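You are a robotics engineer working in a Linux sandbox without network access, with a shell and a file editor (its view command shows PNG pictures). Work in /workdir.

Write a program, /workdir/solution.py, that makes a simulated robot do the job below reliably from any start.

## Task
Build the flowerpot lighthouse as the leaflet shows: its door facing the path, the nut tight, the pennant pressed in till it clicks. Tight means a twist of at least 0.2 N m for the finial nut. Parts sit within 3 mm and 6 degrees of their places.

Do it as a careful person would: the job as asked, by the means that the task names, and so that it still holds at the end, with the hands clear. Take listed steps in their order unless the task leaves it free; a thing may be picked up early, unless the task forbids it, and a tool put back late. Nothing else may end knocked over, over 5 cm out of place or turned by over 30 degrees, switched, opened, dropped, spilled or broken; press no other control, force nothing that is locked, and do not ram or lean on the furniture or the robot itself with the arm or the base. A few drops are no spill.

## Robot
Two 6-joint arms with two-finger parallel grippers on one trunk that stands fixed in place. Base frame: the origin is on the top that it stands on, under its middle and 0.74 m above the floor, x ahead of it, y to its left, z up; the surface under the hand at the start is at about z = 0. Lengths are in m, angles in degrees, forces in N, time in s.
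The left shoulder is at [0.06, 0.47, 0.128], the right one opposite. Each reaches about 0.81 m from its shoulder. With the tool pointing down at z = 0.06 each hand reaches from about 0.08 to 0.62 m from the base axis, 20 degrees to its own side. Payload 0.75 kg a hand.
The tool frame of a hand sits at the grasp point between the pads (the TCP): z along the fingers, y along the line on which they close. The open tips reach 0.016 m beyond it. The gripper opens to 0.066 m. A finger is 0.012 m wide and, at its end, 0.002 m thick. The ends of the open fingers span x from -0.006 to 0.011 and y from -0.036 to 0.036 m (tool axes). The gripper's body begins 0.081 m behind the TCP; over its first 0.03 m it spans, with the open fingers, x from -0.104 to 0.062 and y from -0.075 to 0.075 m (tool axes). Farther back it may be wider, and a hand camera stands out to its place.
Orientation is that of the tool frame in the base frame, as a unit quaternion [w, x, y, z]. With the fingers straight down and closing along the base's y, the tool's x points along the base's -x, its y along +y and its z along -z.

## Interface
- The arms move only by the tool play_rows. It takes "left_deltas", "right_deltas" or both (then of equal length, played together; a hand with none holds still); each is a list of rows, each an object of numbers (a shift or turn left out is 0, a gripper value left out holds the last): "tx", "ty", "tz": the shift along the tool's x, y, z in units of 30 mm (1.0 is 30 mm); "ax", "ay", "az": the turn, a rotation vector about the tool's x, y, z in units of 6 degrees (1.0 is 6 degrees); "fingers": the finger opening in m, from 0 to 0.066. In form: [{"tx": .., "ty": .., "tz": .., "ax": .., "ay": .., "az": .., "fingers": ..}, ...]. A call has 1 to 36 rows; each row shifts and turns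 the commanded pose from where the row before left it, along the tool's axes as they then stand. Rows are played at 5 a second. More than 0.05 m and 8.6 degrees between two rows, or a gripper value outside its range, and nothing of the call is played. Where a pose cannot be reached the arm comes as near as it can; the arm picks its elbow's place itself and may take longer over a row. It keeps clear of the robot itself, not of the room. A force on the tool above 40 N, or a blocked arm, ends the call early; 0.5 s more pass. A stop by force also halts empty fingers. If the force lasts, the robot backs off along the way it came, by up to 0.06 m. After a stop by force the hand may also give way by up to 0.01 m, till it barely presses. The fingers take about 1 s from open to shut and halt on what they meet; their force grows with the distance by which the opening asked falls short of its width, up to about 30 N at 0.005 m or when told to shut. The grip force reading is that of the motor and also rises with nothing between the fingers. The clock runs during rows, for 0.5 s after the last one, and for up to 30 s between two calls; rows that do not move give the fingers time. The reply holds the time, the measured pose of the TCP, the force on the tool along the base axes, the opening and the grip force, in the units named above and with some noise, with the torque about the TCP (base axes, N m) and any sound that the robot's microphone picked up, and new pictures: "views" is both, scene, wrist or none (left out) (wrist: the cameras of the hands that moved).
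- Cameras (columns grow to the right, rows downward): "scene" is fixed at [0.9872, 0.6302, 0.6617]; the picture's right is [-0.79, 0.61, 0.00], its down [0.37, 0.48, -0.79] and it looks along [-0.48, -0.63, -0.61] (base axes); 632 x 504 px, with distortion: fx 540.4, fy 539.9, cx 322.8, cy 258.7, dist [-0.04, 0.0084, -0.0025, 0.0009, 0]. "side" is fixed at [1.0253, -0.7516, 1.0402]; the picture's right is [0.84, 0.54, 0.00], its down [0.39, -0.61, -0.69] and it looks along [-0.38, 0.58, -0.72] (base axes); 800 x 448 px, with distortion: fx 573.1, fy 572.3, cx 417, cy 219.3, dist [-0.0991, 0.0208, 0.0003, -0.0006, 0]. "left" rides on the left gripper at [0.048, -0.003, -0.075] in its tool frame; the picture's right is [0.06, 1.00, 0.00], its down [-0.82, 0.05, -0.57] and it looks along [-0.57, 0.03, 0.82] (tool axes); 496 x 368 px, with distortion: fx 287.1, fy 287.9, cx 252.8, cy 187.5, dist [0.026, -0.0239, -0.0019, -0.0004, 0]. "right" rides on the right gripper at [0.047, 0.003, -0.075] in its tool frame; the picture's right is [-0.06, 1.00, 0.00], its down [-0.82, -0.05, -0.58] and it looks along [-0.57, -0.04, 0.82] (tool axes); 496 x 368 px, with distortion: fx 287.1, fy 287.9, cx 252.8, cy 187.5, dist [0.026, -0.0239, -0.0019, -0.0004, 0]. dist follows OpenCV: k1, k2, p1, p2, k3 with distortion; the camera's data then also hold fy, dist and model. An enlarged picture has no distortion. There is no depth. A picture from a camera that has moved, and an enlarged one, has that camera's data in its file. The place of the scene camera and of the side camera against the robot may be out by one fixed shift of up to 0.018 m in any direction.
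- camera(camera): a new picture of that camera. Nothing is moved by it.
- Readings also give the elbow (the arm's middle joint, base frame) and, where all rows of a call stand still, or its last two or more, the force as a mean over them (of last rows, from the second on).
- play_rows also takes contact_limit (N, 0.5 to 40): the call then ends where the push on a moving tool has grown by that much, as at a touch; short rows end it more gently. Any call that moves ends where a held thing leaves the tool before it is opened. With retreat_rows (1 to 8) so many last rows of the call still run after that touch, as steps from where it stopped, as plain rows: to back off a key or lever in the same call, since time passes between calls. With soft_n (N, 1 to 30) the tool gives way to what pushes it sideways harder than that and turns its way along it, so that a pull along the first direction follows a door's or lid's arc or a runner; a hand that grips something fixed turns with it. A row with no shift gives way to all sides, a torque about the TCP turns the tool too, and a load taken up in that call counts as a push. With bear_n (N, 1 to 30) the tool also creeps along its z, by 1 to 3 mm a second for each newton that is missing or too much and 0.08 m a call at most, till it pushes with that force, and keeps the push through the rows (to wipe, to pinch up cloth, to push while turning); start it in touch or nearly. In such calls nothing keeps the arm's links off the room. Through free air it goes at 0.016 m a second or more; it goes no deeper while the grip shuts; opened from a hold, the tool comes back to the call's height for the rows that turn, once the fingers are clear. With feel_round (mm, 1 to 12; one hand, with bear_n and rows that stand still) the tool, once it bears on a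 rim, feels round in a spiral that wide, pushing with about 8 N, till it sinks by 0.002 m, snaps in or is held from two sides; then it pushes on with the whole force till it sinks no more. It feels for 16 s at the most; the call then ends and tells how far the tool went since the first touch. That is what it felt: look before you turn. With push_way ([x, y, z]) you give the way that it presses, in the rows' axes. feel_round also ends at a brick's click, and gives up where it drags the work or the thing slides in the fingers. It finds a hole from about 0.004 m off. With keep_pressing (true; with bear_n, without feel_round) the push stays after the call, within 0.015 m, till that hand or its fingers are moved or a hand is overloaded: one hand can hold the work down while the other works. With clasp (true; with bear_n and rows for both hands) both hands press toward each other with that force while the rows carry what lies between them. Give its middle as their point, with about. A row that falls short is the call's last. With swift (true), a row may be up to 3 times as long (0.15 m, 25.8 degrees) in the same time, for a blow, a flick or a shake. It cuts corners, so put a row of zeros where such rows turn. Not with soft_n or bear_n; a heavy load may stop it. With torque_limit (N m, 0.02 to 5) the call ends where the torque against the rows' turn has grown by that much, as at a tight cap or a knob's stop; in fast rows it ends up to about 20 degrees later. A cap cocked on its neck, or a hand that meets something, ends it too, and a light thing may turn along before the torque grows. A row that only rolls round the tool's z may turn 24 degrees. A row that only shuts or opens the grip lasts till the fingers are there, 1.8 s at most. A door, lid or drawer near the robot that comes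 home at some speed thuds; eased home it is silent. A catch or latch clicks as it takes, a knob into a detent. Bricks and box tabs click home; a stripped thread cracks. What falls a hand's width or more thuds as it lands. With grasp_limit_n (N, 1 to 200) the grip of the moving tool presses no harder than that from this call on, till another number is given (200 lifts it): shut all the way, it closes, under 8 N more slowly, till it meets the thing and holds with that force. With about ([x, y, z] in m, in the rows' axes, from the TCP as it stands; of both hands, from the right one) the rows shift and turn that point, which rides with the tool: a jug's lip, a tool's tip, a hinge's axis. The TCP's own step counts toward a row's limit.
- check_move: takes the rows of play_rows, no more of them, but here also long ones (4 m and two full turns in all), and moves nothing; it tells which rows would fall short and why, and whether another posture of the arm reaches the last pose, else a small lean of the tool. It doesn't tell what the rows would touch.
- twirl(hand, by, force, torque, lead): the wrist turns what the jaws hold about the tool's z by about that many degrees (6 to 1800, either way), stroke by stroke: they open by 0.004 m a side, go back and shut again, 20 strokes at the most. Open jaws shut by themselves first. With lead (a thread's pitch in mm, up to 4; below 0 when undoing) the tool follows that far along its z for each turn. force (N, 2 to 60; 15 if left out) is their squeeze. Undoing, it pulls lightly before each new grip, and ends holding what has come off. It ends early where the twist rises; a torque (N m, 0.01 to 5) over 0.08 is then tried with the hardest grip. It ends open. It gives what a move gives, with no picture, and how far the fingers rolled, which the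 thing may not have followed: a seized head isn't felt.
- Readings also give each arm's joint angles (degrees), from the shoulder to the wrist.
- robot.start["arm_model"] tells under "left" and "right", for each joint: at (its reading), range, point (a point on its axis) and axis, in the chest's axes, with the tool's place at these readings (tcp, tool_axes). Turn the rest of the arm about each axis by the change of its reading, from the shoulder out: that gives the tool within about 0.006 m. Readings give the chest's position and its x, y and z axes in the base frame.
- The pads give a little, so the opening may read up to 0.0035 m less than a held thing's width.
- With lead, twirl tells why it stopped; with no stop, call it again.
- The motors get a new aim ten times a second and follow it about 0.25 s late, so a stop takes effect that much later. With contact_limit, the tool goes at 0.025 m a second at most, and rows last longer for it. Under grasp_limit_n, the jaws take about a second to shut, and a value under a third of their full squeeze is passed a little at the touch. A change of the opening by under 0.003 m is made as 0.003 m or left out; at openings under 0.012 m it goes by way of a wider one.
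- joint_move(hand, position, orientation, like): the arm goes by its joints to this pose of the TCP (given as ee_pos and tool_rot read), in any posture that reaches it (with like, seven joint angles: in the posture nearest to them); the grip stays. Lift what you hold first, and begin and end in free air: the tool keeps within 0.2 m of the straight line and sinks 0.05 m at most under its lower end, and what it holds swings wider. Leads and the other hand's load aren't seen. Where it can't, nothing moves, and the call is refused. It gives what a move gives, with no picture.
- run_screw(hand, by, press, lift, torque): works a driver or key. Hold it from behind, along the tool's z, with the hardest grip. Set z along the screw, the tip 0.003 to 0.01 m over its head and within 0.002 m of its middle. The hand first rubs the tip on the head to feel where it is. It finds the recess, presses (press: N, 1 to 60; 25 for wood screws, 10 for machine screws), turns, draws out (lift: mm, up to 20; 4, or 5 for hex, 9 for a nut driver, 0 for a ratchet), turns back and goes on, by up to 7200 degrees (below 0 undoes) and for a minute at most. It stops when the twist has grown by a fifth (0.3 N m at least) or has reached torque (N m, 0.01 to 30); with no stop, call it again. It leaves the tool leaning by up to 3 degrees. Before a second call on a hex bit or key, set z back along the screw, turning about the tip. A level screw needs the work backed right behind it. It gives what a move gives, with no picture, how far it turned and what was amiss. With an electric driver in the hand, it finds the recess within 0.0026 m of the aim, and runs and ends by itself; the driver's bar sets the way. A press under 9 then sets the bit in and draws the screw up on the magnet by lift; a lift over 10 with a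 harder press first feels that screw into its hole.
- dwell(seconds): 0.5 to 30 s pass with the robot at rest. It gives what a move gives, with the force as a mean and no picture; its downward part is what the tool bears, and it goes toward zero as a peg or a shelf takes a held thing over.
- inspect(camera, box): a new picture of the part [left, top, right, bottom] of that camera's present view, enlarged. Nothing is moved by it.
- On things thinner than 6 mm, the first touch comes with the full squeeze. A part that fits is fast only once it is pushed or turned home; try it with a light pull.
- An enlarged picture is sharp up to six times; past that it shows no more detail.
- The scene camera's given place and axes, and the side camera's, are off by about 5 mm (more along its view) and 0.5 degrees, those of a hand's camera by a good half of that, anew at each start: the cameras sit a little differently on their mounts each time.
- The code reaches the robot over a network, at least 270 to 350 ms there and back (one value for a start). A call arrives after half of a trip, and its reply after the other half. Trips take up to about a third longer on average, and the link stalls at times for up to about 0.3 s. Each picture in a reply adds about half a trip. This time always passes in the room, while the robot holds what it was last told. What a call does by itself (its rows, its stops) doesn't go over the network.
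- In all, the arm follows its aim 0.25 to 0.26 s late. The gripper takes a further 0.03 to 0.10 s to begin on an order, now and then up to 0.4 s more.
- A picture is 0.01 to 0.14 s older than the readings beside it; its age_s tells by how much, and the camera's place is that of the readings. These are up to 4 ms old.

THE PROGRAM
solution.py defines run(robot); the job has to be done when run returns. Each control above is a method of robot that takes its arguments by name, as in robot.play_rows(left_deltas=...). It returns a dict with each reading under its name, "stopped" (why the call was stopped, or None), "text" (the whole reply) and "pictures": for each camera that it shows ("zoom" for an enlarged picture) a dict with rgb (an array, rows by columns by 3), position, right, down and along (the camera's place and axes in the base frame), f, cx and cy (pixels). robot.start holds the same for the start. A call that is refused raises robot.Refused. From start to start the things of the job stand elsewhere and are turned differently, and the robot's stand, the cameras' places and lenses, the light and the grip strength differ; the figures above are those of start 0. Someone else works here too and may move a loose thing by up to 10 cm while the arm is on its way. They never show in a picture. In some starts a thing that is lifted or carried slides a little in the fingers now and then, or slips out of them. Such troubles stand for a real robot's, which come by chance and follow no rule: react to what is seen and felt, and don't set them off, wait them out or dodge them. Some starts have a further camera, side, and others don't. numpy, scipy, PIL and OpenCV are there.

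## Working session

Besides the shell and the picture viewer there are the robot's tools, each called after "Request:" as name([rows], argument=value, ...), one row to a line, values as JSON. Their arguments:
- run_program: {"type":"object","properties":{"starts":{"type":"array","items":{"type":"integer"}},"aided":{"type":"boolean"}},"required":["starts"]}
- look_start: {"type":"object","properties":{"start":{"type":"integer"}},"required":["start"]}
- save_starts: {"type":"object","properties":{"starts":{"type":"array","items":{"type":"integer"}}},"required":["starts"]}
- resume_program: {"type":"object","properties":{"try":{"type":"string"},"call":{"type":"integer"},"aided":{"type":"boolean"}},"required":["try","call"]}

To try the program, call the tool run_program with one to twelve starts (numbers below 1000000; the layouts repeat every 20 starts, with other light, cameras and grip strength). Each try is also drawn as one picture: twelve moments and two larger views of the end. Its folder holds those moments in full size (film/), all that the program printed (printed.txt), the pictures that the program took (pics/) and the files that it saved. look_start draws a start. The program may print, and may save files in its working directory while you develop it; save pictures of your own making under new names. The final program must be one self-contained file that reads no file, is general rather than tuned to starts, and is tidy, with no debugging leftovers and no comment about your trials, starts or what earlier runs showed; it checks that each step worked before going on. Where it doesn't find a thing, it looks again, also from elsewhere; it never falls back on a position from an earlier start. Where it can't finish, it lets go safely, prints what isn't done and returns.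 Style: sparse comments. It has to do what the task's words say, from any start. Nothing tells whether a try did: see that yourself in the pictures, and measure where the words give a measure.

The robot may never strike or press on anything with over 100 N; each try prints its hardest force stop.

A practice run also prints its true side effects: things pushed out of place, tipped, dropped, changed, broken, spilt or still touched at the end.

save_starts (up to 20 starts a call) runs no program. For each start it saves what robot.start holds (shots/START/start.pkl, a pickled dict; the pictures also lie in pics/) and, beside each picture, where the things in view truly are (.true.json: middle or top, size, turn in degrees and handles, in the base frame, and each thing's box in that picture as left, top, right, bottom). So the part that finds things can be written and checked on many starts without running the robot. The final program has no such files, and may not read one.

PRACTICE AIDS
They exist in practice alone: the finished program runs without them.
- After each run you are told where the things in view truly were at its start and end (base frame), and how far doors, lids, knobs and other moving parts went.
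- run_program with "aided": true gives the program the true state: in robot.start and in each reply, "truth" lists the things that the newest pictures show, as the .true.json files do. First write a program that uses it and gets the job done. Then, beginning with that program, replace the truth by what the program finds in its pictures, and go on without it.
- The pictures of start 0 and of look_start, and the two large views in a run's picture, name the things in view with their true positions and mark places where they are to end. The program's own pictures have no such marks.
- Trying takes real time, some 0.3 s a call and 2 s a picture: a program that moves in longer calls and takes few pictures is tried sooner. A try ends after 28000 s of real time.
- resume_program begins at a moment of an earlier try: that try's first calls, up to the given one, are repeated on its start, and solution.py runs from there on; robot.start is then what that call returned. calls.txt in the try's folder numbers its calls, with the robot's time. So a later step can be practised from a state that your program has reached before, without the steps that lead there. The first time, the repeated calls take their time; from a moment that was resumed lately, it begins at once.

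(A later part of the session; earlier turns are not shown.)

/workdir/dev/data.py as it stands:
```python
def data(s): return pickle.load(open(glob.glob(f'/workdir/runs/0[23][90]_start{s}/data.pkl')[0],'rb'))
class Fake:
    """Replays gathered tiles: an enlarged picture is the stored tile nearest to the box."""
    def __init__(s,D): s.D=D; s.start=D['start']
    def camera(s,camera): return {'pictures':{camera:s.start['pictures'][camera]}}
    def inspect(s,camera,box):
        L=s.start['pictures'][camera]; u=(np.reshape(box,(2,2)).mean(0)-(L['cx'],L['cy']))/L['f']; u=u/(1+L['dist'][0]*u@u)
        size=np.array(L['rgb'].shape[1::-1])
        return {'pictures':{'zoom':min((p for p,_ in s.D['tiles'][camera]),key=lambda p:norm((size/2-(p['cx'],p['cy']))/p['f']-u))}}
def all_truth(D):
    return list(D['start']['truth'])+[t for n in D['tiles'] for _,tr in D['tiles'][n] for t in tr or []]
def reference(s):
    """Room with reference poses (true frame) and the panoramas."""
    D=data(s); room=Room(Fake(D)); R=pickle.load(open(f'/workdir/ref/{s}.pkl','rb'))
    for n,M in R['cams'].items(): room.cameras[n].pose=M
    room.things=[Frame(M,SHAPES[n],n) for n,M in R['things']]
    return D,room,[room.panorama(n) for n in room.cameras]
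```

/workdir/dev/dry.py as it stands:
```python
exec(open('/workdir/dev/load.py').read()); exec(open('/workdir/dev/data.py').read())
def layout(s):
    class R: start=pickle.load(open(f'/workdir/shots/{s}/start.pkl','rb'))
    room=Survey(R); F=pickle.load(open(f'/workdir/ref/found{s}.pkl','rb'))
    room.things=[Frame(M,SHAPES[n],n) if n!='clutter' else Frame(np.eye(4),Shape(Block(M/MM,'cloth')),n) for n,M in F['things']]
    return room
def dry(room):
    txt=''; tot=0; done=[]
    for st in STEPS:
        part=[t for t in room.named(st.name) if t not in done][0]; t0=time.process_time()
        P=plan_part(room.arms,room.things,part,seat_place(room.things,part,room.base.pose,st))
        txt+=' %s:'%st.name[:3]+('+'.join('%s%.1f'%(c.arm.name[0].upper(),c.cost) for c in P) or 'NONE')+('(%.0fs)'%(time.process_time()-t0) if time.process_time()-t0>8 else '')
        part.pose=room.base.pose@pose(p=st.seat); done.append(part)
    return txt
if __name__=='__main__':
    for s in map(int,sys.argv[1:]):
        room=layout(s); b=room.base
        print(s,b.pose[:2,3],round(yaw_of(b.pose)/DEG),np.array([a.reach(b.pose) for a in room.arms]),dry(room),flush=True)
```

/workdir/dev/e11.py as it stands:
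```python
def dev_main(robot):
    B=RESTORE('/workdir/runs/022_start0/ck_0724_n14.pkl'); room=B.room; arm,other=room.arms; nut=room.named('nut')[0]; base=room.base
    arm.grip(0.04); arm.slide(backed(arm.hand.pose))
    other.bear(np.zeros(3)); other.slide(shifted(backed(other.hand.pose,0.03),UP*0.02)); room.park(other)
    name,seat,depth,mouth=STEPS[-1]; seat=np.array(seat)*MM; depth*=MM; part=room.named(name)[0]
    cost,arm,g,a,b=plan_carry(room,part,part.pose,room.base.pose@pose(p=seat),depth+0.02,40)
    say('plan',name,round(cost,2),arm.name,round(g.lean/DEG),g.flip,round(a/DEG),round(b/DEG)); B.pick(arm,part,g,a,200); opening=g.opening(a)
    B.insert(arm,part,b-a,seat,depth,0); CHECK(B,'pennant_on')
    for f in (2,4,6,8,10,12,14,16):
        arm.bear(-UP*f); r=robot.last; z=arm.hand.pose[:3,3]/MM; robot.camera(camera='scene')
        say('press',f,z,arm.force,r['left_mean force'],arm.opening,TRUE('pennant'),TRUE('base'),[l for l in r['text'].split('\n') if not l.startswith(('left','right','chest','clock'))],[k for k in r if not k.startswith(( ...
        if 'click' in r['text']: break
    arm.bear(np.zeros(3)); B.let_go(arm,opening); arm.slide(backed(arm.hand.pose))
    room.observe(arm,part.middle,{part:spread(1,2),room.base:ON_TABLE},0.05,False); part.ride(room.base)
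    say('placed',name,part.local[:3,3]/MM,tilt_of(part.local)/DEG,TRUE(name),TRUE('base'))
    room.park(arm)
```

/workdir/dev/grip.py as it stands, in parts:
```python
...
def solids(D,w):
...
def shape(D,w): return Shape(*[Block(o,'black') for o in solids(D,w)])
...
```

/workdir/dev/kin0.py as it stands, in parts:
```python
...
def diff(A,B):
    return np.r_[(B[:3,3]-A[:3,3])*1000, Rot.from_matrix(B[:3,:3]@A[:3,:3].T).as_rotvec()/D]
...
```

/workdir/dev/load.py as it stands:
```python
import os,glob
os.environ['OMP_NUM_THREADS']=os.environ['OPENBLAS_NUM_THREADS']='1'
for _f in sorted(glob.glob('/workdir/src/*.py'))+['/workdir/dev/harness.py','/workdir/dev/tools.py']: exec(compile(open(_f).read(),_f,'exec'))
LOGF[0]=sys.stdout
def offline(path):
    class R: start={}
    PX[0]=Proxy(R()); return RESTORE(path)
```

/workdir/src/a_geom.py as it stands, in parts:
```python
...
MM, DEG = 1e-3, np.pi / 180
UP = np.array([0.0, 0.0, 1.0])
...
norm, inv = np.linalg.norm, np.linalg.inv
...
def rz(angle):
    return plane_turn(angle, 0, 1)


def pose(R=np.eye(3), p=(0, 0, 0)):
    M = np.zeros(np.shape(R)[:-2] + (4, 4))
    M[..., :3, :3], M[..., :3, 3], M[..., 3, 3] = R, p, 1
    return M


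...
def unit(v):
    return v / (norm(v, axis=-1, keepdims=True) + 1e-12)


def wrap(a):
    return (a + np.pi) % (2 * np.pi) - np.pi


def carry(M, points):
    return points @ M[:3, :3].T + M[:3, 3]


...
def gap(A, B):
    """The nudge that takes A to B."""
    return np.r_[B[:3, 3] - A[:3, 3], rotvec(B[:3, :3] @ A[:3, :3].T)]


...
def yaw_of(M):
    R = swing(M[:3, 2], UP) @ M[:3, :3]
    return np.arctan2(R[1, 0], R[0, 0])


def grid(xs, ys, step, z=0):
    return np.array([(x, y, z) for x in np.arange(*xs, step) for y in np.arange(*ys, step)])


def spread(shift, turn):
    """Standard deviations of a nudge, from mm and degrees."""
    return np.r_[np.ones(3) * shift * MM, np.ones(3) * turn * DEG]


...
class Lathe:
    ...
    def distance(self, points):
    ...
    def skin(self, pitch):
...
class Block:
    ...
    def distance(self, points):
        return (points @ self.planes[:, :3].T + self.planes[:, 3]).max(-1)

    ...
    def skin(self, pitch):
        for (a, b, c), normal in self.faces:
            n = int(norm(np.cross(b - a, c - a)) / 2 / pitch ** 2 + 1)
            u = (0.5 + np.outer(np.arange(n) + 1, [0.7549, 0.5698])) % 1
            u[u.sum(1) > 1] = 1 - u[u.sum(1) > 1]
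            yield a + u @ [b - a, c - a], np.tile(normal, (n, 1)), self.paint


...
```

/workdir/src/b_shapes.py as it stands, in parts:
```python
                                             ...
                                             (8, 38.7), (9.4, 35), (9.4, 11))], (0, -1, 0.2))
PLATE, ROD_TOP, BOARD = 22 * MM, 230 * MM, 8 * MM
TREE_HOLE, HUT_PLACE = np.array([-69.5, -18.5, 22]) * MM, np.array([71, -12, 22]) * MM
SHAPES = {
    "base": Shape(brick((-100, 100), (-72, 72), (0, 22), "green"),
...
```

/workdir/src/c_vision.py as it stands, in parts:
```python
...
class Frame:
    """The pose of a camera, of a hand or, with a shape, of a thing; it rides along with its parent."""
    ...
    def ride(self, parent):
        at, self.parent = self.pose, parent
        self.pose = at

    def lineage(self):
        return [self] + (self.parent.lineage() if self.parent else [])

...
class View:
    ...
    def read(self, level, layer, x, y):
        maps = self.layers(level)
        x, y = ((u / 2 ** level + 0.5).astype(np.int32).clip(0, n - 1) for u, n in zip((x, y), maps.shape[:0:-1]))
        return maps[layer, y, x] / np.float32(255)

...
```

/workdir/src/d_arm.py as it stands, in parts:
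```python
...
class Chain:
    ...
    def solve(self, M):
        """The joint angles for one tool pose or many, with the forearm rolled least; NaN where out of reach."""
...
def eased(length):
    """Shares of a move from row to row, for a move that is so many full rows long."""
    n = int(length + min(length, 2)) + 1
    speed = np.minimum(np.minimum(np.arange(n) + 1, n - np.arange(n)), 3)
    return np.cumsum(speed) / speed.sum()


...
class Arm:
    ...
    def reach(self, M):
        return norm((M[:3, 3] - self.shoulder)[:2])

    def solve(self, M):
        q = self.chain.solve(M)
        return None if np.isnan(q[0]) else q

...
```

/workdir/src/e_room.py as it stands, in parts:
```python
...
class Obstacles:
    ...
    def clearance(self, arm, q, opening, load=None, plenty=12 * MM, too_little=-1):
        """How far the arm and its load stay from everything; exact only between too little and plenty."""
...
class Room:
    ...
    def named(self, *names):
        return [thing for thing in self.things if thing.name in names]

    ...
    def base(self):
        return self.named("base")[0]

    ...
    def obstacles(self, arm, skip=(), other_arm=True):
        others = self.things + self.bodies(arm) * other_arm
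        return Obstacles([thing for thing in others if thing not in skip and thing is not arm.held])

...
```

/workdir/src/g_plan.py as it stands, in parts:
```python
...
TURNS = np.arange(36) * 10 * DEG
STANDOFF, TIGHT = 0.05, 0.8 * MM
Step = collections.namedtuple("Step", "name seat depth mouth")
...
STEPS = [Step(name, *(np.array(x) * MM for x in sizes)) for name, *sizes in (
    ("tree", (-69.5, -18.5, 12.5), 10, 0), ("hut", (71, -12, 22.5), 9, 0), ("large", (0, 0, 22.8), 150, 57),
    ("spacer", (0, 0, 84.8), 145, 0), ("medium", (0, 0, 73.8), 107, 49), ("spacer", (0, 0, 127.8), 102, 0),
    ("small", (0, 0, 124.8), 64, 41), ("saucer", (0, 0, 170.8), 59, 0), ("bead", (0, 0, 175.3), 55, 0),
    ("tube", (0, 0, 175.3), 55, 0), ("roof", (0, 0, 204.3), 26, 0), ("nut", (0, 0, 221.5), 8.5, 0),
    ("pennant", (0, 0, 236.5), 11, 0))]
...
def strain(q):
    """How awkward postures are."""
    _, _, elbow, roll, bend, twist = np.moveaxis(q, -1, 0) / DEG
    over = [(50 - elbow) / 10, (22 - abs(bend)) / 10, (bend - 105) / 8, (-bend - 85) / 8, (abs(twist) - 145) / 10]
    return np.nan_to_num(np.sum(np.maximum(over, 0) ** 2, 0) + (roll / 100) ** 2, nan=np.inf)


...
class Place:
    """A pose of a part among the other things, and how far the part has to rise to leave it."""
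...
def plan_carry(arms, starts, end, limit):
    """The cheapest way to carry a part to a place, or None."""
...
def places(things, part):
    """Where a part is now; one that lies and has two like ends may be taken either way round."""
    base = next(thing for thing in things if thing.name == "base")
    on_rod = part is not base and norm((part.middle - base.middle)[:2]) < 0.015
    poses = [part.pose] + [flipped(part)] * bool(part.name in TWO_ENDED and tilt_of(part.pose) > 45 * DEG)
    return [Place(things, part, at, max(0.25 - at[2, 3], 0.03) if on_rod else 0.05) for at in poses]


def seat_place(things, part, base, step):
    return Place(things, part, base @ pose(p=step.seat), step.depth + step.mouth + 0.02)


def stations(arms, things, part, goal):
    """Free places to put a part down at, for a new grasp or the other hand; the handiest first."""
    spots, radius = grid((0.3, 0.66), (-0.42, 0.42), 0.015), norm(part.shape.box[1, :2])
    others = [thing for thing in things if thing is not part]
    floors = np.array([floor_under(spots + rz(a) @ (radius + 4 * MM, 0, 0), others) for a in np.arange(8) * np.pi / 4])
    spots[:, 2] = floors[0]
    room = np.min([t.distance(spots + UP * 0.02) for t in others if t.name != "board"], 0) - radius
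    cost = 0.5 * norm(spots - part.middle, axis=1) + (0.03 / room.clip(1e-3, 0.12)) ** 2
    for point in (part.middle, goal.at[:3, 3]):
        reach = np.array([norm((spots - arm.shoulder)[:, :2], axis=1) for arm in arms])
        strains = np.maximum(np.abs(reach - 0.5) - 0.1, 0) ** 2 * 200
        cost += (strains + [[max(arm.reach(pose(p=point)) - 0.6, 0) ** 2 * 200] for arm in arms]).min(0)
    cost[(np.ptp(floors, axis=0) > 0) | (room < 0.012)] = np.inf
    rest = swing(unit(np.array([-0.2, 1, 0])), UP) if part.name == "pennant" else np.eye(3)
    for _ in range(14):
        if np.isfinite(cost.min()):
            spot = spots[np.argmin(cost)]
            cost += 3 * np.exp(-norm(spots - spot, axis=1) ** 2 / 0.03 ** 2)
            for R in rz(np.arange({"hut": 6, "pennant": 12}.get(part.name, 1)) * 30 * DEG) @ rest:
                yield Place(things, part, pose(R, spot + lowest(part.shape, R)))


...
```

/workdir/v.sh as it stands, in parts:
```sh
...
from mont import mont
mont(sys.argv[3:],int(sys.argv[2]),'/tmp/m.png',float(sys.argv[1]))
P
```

```bash
cd /workdir; python3 - <<'E'
p='/workdir/src/g_plan.py'; s=open(p).read()
s=s.replace('''    room = np.min([t.distance(spots + UP * 0.02) for t in others if t.name != "board"], 0) - radius
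''','''    room = np.min([t.distance(spots + UP * 0.02) if t.name != "base" else
                   norm((spots[:, None] - carry(t.pose, FITTINGS))[..., :2], axis=2).min(1) - 5 * MM
                   for t in others if t.name != "board"], 0) - radius
''')
s+='''

def base_clearance(things, at, lifted=0):
    """How far the rim of the base's plate stays from the other things."""
    rim = carry(at, PLATE_RIM) + UP * lifted
    return min(t.distance(rim).min() + 0.01 * (t.name == "board") for t in things
               if t.lineage()[-1].name != "base" and not (lifted and t.name == "board"))


def base_way(start, end):
    turn = wrap(yaw_of(end) - yaw_of(start))
    return [pose(rz(yaw_of(start) + turn * t), start[:3, 3] + (end - start)[:3, 3] * t + UP * BASE_LIFT)
            for t in eased(max(abs(turn) / (3 * DEG), norm((end - start)[:3, 3]) / (6 * MM)))]


def plan_base_carry(arms, things, base, end):
    way, rest = base_way(base.pose, end)[::2], [t for t in things if t.lineage()[-1] is not base]
    if min(base_clearance(things, at, MM) for at in way) > 4 * MM:
        start, end = (Place(rest, base, at, 2 * BASE_LIFT) for at in (base.pose, end))
        for arm in sorted(arms, key=lambda a: a.reach(base.pose)):
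            if plan := plan_carry([arm], [start], end, 8):
                postures = arm.chain.solve(np.array([plan.grasp.at(at, plan.turn) for at in way]))
                if (np.abs(np.diff(postures, axis=0)).max(initial=0) < 30 * DEG and strain(postures).max() < 10
                        and min(start.obstacles[1].clearance(arm, q, 0.01) for q in postures) > 2 * MM):
                    return plan


def plan_base(arms, things, base, todo):
    """The carry that brings the base to where the remaining (step, part) are easiest; None if it may stay."""
    here, rest = base.pose, [t for t in things if t.lineage()[-1] is not base]
    riders = [t for t in things if t.parent is base]

    def guess(at):
        cost = 0
        for step, part in todo:
            arm, seat = min(arms, key=lambda a: a.reach(part.pose)), at @ pose(p=step.seat)
            behind = unit((seat - at)[:2, 3]) @ unit(at[:2, 3] - arm.shoulder[:2] * [1, 1.5])
            cost += 100 * max(arm.reach(at) - 0.58, 0) ** 2 + 4 * max(behind - 0.1, 0) * bool(step.seat[0])
        return cost

    def trial(at, limit):
        cost, stood = 0, [*rest, Frame(at, base.shape, "base"), *(Frame(at @ t.local, t.shape) for t in riders)]
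        for step, part in todo:
            if step.name in ("tree", "hut", "large", "saucer") and cost < limit:
                plan = plan_carry(arms, starts[part], seat_place(stood, part, at, step), min(14, limit - cost))
                cost += plan.cost if plan else 14
                stood = [t for t in stood if t is not part] + [Frame(at @ pose(p=step.seat), part.shape)]
        return cost

    starts = {part: places(things, part) for _, part in todo}
    best, least, options = None, guess(here) + trial(here, np.inf) - 2.5, []
    front = max(carry(here, PLATE_RIM)[:, 0].max(), 0.68)
    for shift, turn in itertools.product(grid((-0.12, 0.031), (-0.09, 0.121), 0.015), np.arange(-100, 101, 10) * DEG):
        at = pose(rz(yaw_of(here) + turn), (here[:3, 3] + shift) * [1, 1, 0])
        if (cost := guess(at) + 0.7 * abs(turn) + 5 * norm(shift)) < least and carry(at, PLATE_RIM)[:, 0].max() < front:
            if (clear := base_clearance(things, at)) > 0.016:
                options.append([cost + (0.016 / min(clear, 0.04)) ** 3, at])
    tried = []
    for _ in range(min(40, len(options))):
        nearness = [sum(2 * np.exp(-np.sum((gap(at, other) / spread(30, 15)) ** 2)) for other in tried)
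                    for _, at in options[:300]] if tried else [0]
        options.sort(key=lambda o: o[0]) if not tried else None
        cost, at = options.pop(int(np.argmin([o[0] + n for o, n in zip(options, nearness)])))
        tried.append(at)
        if cost < least and (cost := cost + trial(at, least - cost)) < least:
            if (plan := plan_base_carry(arms, things, base, at)) and cost + plan.cost / 2 < least:
                best, least = plan, cost + plan.cost / 2 - 0.5
    return best
'''
s=s.replace('''        nearness = [sum(2 * np.exp(-np.sum((gap(at, other) / spread(30, 15)) ** 2)) for other in tried)
                    for _, at in options[:300]] if tried else [0]
        options.sort(key=lambda o: o[0]) if not tried else None
        cost, at = options.pop(int(np.argmin([o[0] + n for o, n in zip(options, nearness)])))
        tried.append(at)
''','''        k = np.argmin(order)
        cost, at, _ = options[k]
        order += 2 * np.exp(-np.sum((moves - moves[k]) ** 2, 1))
        order[k] = np.inf
''').replace('''    tried = []
''','''    order, moves = (np.array([option[k] for option in options]) for k in (0, 2))
''').replace("options.append([cost + (0.016 / min(clear, 0.04)) ** 3, at])","options.append((cost + (0.016 / min(clear, 0.04)) ** 3, at, np.r_[shift / 0.03, turn / 0.25]))")
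s=s.replace("STANDOFF, TIGHT = 0.05, 0.8 * MM","STANDOFF, TIGHT, BASE_LIFT = 0.05, 0.8 * MM, 0.016")
open(p,'w').write(s)
p='/workdir/src/b_shapes.py'; s=open(p).read()
s=s.replace('''PLATE, ROD_TOP, BOARD = 22 * MM, 230 * MM, 8 * MM
TREE_HOLE, HUT_PLACE = np.array([-69.5, -18.5, 22]) * MM, np.array([71, -12, 22]) * MM
''','''FITTINGS = np.array([(0, 0, 22), (-69.5, -18.5, 22), (71, 1, 22), (71, -25, 22)]) * MM
PLATE_RIM = np.array([(x, y, z) for x in range(-100, 101, 10) for y in range(-72, 73, 9) for z in (4, 20)
                      if abs(x) == 100 or abs(y) == 72]) * MM
''')
open(p,'w').write(s)
p='/workdir/dev/dry.py'; s=open(p).read()
s=s.replace('''    for st in STEPS:
        part=[t for t in room.named(st.name) if t not in done][0]; t0=time.process_time()
''','''    pool=list(room.things); todo=[]
    for st in STEPS: todo.append((st,[t for t in pool if t.name==st.name][0])); pool.remove(todo[-1][1])
    for k,(st,part) in enumerate(todo):
        t0=time.process_time(); b=room.base
        for _ in range(3*(k==0)):
            c=plan_base(room.arms,room.things,b,todo[k:])
            if not c: break
            txt+=' MOVE(%s%.1f %s %d)'%(c.arm.name[0].upper(),c.cost,((c.end.at-b.pose)[:2,3]*1000).round().astype(int),round(wrap(yaw_of(c.end.at)-yaw_of(b.pose))/DEG)); b.pose=c.end.at
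        if k==0: txt+=' %s'%np.array([a.reach(b.pose) for a in room.arms])
''').replace("done.append(part)","part.ride(room.base)")
open(p,'w').write(s)
E
time python3 dev/dry.py 0 9 10 11; cat /tmp/s1.txt /tmp/s2.txt | sed 's/ l0.*f0....//; s/ l0... l0...//' | cut -c1-300
```

```text
0 [ 0.57 -0.02] -70 [0.71 0.68]  MOVE(R0.5 [-120  -30] 80) [0.65 0.57] tre:L0.6(20s) hut:L1.7 lar:R2.7 spa:R0.5 med:R0.8 spa:R0.3 sma:R0.5 sau:L0.8 bea:L1.0 tub:L0.4 roo:L0.3 nut:L0.4 pen:L0.6
9 [ 0.53 -0.11] 96 [0.74 0.59]  [0.74 0.59] tre:L0.3+R0.1 hut:L0.8 lar:R1.7 spa:R0.4 med:R0.6 spa:R0.4 sma:R0.5 sau:R0.9 bea:L4.4 tub:L4.3 roo:NONE nut:NONE pen:L3.5
10 [ 0.5 -0. ] 88 [0.65 0.64]  MOVE(R1.8 [-45  15] -80) [0.6  0.62] tre:L1.1(15s) hut:L1.0 lar:R2.1 spa:R1.7 med:R1.0 spa:R0.5 sma:R0.6 sau:L0.9 bea:L0.6 tub:L0.3 roo:L0.5 nut:L0.3 pen:L1.3
11 [ 0.47 -0.1 ] 90 [0.7  0.55]  [0.7  0.55] tre:L0.1+R0.1 hut:L0.7 lar:R1.6 spa:R0.3 med:R0.5 spa:R0.3 sma:R0.4 sau:L0.9 bea:L1.3 tub:L0.9 roo:L0.9 nut:L0.5 pen:L2.8
0 93s  roof[2mm 1d] |l0.59 l0.60  | lost [] clutter [[23.0, 46.0, 38.0, 64.0]] res [(0.9, 0.36), (0.9, 0.2)]
1 85s  medium[3mm 0d] small[3mm 0d] spacer[3mm 0d] spacer[2mm 0d] |l0.58 l0.60  medium[3mm 0d] small[3mm 0d] spacer[3mm 0d] | lost [] clutter [[25.0, 48.0, 39.0, 64.0]] res [(1.3, 0.25), (0.8, 0.2)]
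2 92s  small[2mm 0d] saucer[3mm 0d] tree[3mm 0d] spacer[2mm 0d] spacer[2mm 0d] |l0.64 l0.65  small[2mm 0d] saucer[3mm 0d] tree[2mm 0d] spacer[2mm 0d] spacer[2mm 0d] | lost [] clutter [[31.0, 54.0, 36.0, 59.0]] res [(0.8, 0.28), (0.4, 0.17)]
9 100s  large[2mm 0d] medium[3mm 0d] small[3mm 0d] tree[2mm 0d] bead[2mm 0d] nut[2mm 0d] spacer[2mm 0d] spacer[2mm 0d] |l0.64 l0.64  large[2mm 0d] medium[2mm 0d] small[3mm 0d] spacer[2mm 0d] spacer[2mm 0d] | lost [] clutter [[23.0, 35.0, 38.0, 56.0]] res [(0.7, 0.16), (1.1, 0.13)]
12 86s  medium[3mm 0d] small[2mm 0d] saucer[2mm 0d] roof[2mm 0d] hut[3mm 0d] tree[4mm 0d] bead[4mm 0d] nut[3mm 0d] pennant[4mm 2d] tube[3mm 0d] |l0.64 l0.60  medium[3mm 0d] small[2mm 0d] saucer[2mm 0d] roof[3mm 0d] hut[3mm 0d] tree[4mm 0d] nut[3mm 0d] pennant[4mm 1d] tube[3mm 0d] bead[4mm 0d] | lost
13 87s  large[3mm 0d] medium[3mm 0d] small[2mm 0d] saucer[2mm 0d] hut[3mm 1d] tree[3mm 0d] bead[3mm 0d] nut[3mm 0d] pennant[3mm 0d] spacer[3mm 0d] tube[2mm 0d] |l0.66 l0.64  large[3mm 0d] medium[3mm 0d] small[2mm 0d] saucer[2mm 0d] hut[3mm 0d] tree[3mm 0d] nut[2mm 0d] pennant[3mm 1d] tube[2mm 0d] be
real	1m20.962s
user	0m52.925s
sys	0m0.099s
```

```bash
cd /workdir; cat > dev/top.py <<'E'
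__name__='x'; exec(open('/workdir/dev/dry.py').read())
COL=dict(base=(60,150,60),board=(140,200,230),leaflet=(230,230,230),rack=(60,90,140),clutter=(0,200,220),large=(255,255,255),medium=(40,40,200),small=(220,220,220),hut=(200,80,0),tree=(0,90,0),bead=(0,220,255),nut=(0,140,180),pennant=(255,0,0),roof=(0,0,255),saucer=(20,20,20),tube=(255,255,0),spacer=(180,230,250))
def top(room,label=''):
    im=np.full((230,470,3),(190,150,110),np.uint8); px=lambda p:np.c_[(0.6-p[:,1])*400,(0.78-p[:,0])*400].astype(np.int32)
    for t in sorted(room.things,key=lambda t:t.name!='board'):
        for s in t.shape.solids[::1 if t.name=='base' else -1]:
            p=carry(t.pose,s.corners if isinstance(s,Block) else np.vstack([r[0] for r in s.skin(0.003)])); h=cv2.convexHull(px(p)); cv2.fillPoly(im,[h],COL[t.name] if t.name!='base' or isinstance(s,Block) else (255,255,255)); cv2.polylines(im,[h],True,(0,0,0)) if t.name!='base' else 0
    cv2.circle(im,tuple(px(carry(room.base.pose,FITTINGS))[1].tolist()),2,(0,0,0),-1); cv2.putText(im,label,(4,16),0,0.6,(0,0,0),2); return im
ims=[top(layout(int(s)),s) for s in sys.argv[1:]]
while len(ims)%4: ims.append(ims[0]*0)
cv2.imwrite('/tmp/m.png',np.vstack([np.hstack(ims[k:k+4]) for k in range(0,len(ims),4)]))
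E
sleep 500; cat /tmp/s1.txt /tmp/s2.txt | sed 's/s .*| l0/ l0/; s/ [a-z]*\[[2-4]mm [0-3]d\]//g' | cut -c1-300
```

```text
0 93 l0.61 f0.59 f0.47 l0.64 f0.59 f0.45 l0.64 l0.71 l0.55 f0.67 f0.46 l0.61 f0.65 f0.48 l0.59 l0.60  | lost [] clutter [[23.0, 46.0, 38.0, 64.0]] res [(0.9, 0.36), (0.9, 0.2)]
1 85 l0.51 f0.50 f0.42 l0.59 f0.60 f0.47 l0.52 l0.56 l0.57 f0.58 f0.41 l0.57 f0.61 f0.42 l0.58 l0.60  | lost [] clutter [[25.0, 48.0, 39.0, 64.0]] res [(1.3, 0.25), (0.8, 0.2)]
2 92 l0.58 f0.65 f0.48 l0.61 f0.62 f0.47 l0.64 l0.65 l0.61 f0.61 f0.45 l0.64 f0.66 f0.48 l0.64 l0.65  | lost [] clutter [[31.0, 54.0, 36.0, 59.0]] res [(0.8, 0.28), (0.4, 0.17)]
3 103 l0.69 f0.63 f0.53 l0.66 f0.69 f0.51 l0.69 l0.71 l0.59 f0.66 f0.46 l0.61 f0.67 f0.49 l0.62 l0.63  | lost [] clutter [[24.0, 38.0, 40.0, 53.0], [50.0, 63.0, 60.0, 69.0]] res [(1.2, 0.24), (1.1, 0.17)]
4 109 l0.62 f0.64 f0.45 l0.65 f0.64 f0.46 l0.63 l0.60 l0.60 f0.66 f0.44 l0.60 f0.66 f0.41 l0.60 l0.60  | lost [] clutter [[26.0, 40.0, 40.0, 53.0], [27.0, 50.0, 31.0, 54.0], [50.0, 61.0, 62.0, 69.0]] res [(1.4, 0.32), (0.9, 0.13)]
5 99 l0.58 f0.58 f0.45 l0.58 f0.68 f0.49 l0.55 l0.60 l0.64 f0.67 f0.51 l0.63 f0.65 f0.50 l0.66 l0.67  | lost [] clutter [[24.0, 51.0, 38.0, 64.0]] res [(0.6, 0.18), (1.7, 0.2)]
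6 92 l0.63 f0.70 f0.51 l0.66 f0.68 f0.51 l0.65 l0.72 l0.63 f0.67 f0.45 l0.62 f0.64 f0.47 l0.61 l0.59  | lost [] clutter [[24.0, 51.0, 38.0, 65.0]] res [(0.7, 0.29), (1.0, 0.2)]
7 83 l0.64 f0.59 f0.43 l0.63 f0.59 f0.47 l0.59 l0.62 l0.65 f0.64 f0.46 l0.70 f0.66 f0.49 l0.68 l0.65  | lost [] clutter [[24.0, 37.0, 38.0, 57.0], [35.0, 40.0, 40.0, 45.0], [48.0, 59.0, 63.0, 69.0]] res [(0.3, 0.09), (1.0, 0.17)]
8 102 l0.54 f0.58 f0.42 l0.53 f0.64 f0.44 l0.53 l0.52 l0.54 f0.64 f0.45 l0.59 f0.68 f0.45 l0.60 l0.56  | lost [] clutter [[26.0, 43.0, 32.0, 51.0], [49.0, 60.0, 60.0, 69.0]] res [(0.7, 0.11), (0.5, 0.16)]
9 100 l0.58 f0.68 f0.53 l0.56 f0.64 f0.52 l0.60 l0.55 l0.62 f0.69 f0.52 l0.65 f0.68 f0.52 l0.64 l0.64  | lost [] clutter [[23.0, 35.0, 38.0, 56.0]] res [(0.7, 0.16), (1.1, 0.13)]
12 86 l0.51 f0.61 f0.46 l0.54 f0.59 f0.44 l0.56 l0.61 l0.61 f0.64 f0.52 l0.61 f0.65 f0.51 l0.64 l0.60  | lost [] clutter [[30.0, 40.0, 36.0, 49.0], [38.0, 42.0, 44.0, 53.0]] res [(3.4, 0.36), (0.7, 0.15)]
13 87 l0.62 f0.57 f0.46 l0.61 f0.62 f0.45 l0.64 l0.65 l0.65 f0.68 f0.45 l0.65 f0.66 f0.46 l0.66 l0.64  | lost [] clutter [[26.0, 39.0, 31.0, 45.0], [33.0, 46.0, 39.0, 52.0], [49.0, 61.0, 60.0, 69.0]] res [(1.3, 0.22), (0.9, 0.14)]
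14 110 l0.63 f0.62 f0.48 l0.66 f0.62 f0.52 l0.68 l0.63 l0.60 f0.65 f0.47 l0.61 f0.64 f0.42 l0.66 l0.63  | lost [] clutter [[25.0, 45.0, 32.0, 56.0], [34.0, 48.0, 39.0, 55.0], [50.0, 64.0, 60.0, 69.0]] res [(1.5, 0.27), (0.2, 0.06)]
15 103 l0.60 f0.67 f0.44 l0.64 f0.64 f0.45 l0.64 l0.63 l0.59 f0.61 f0.41 l0.61 f0.59 f0.43 l0.62 l0.63  | lost [] clutter [[22.0, 39.0, 39.0, 55.0], [45.0, 58.0, 63.0, 69.0]] res [(0.5, 0.28), (1.3, 0.21)]
16 101 l0.54 f0.64 f0.47 l0.52 f0.62 f0.48 l0.50 l0.56 l0.57 f0.70 f0.57 l0.62 f0.71 f0.53 l0.64 l0.60  | lost [] clutter [[23.0, 45.0, 39.0, 64.0]] res [(1.0, 0.34), (0.8, 0.13)]
17 80 l0.64 f0.56 f0.42 l0.70 f0.62 f0.46 l0.67 l0.71 l0.63 f0.67 f0.50 l0.64 f0.65 f0.47 l0.63 l0.65  | lost [] clutter [[23.0, 52.0, 29.0, 56.0], [24.0, 58.0, 38.0, 69.0]] res [(0.5, 0.18), (1.0, 0.16)]
18 80 l0.59 f0.59 f0.43 l0.61 f0.57 f0.44 l0.64 l0.65 l0.59 f0.69 f0.56 l0.61 f0.70 f0.54 l0.60 l0.59  | lost [] clutter [[23.0, 46.0, 40.0, 66.0]] res [(0.4, 0.13), (0.7, 0.19)]
19 80 l0.61 f0.55 f0.47 l0.60 f0.64 f0.47 l0.64 l0.63 l0.61 f0.63 f0.48 l0.64 f0.67 f0.45 l0.63 l0.65  | lost [] clutter [[30.0, 40.0, 42.0, 53.0], [55.0, 59.0, 63.0, 69.0]] res [(0.9, 0.24), (0.4, 0.29)]
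```

```bash
cd /workdir; ls; ls src dev; wc -l src/*.py; cat build.sh
```

```text
__pycache__
build.sh
dev
l.sh
mont.py
pics
ref
runs
shots
solution.py
src
start0
v.sh
dev:
colours.py
data.py
dims.json
dims0.py
dry.py
e1.py
e10.py
e11.py
e2.py
e3.py
e4.py
e5.py
e6.py
e7.py
e8.py
e9.py
errfit.py
fitdims.py
gather.py
grip.py
grip2.py
harness.py
kin0.py
load.py
mkref.py
rec.py
steps.py
tools.py
top.py
tsurvey.py
wrist.pkl
wristcal.py

src:
a_geom.py
b_shapes.py
c_vision.py
d_arm.py
e_room.py
f_survey.py
g_plan.py
h_job.py
  275 src/a_geom.py
   80 src/b_shapes.py
  428 src/c_vision.py
  269 src/d_arm.py
  196 src/e_room.py
  112 src/f_survey.py
  250 src/g_plan.py
  116 src/h_job.py
 1726 total
#!/bin/bash
# build.sh dev/exp.py -> development build; build.sh -> final build
cd /workdir
if [ -n "$1" ]; then cat src/*.py dev/harness.py $1 > solution.py; else cat src/*.py | grep -v '# DEV$' > solution.py; fi
python3 -m py_compile solution.py && wc -l solution.py
```

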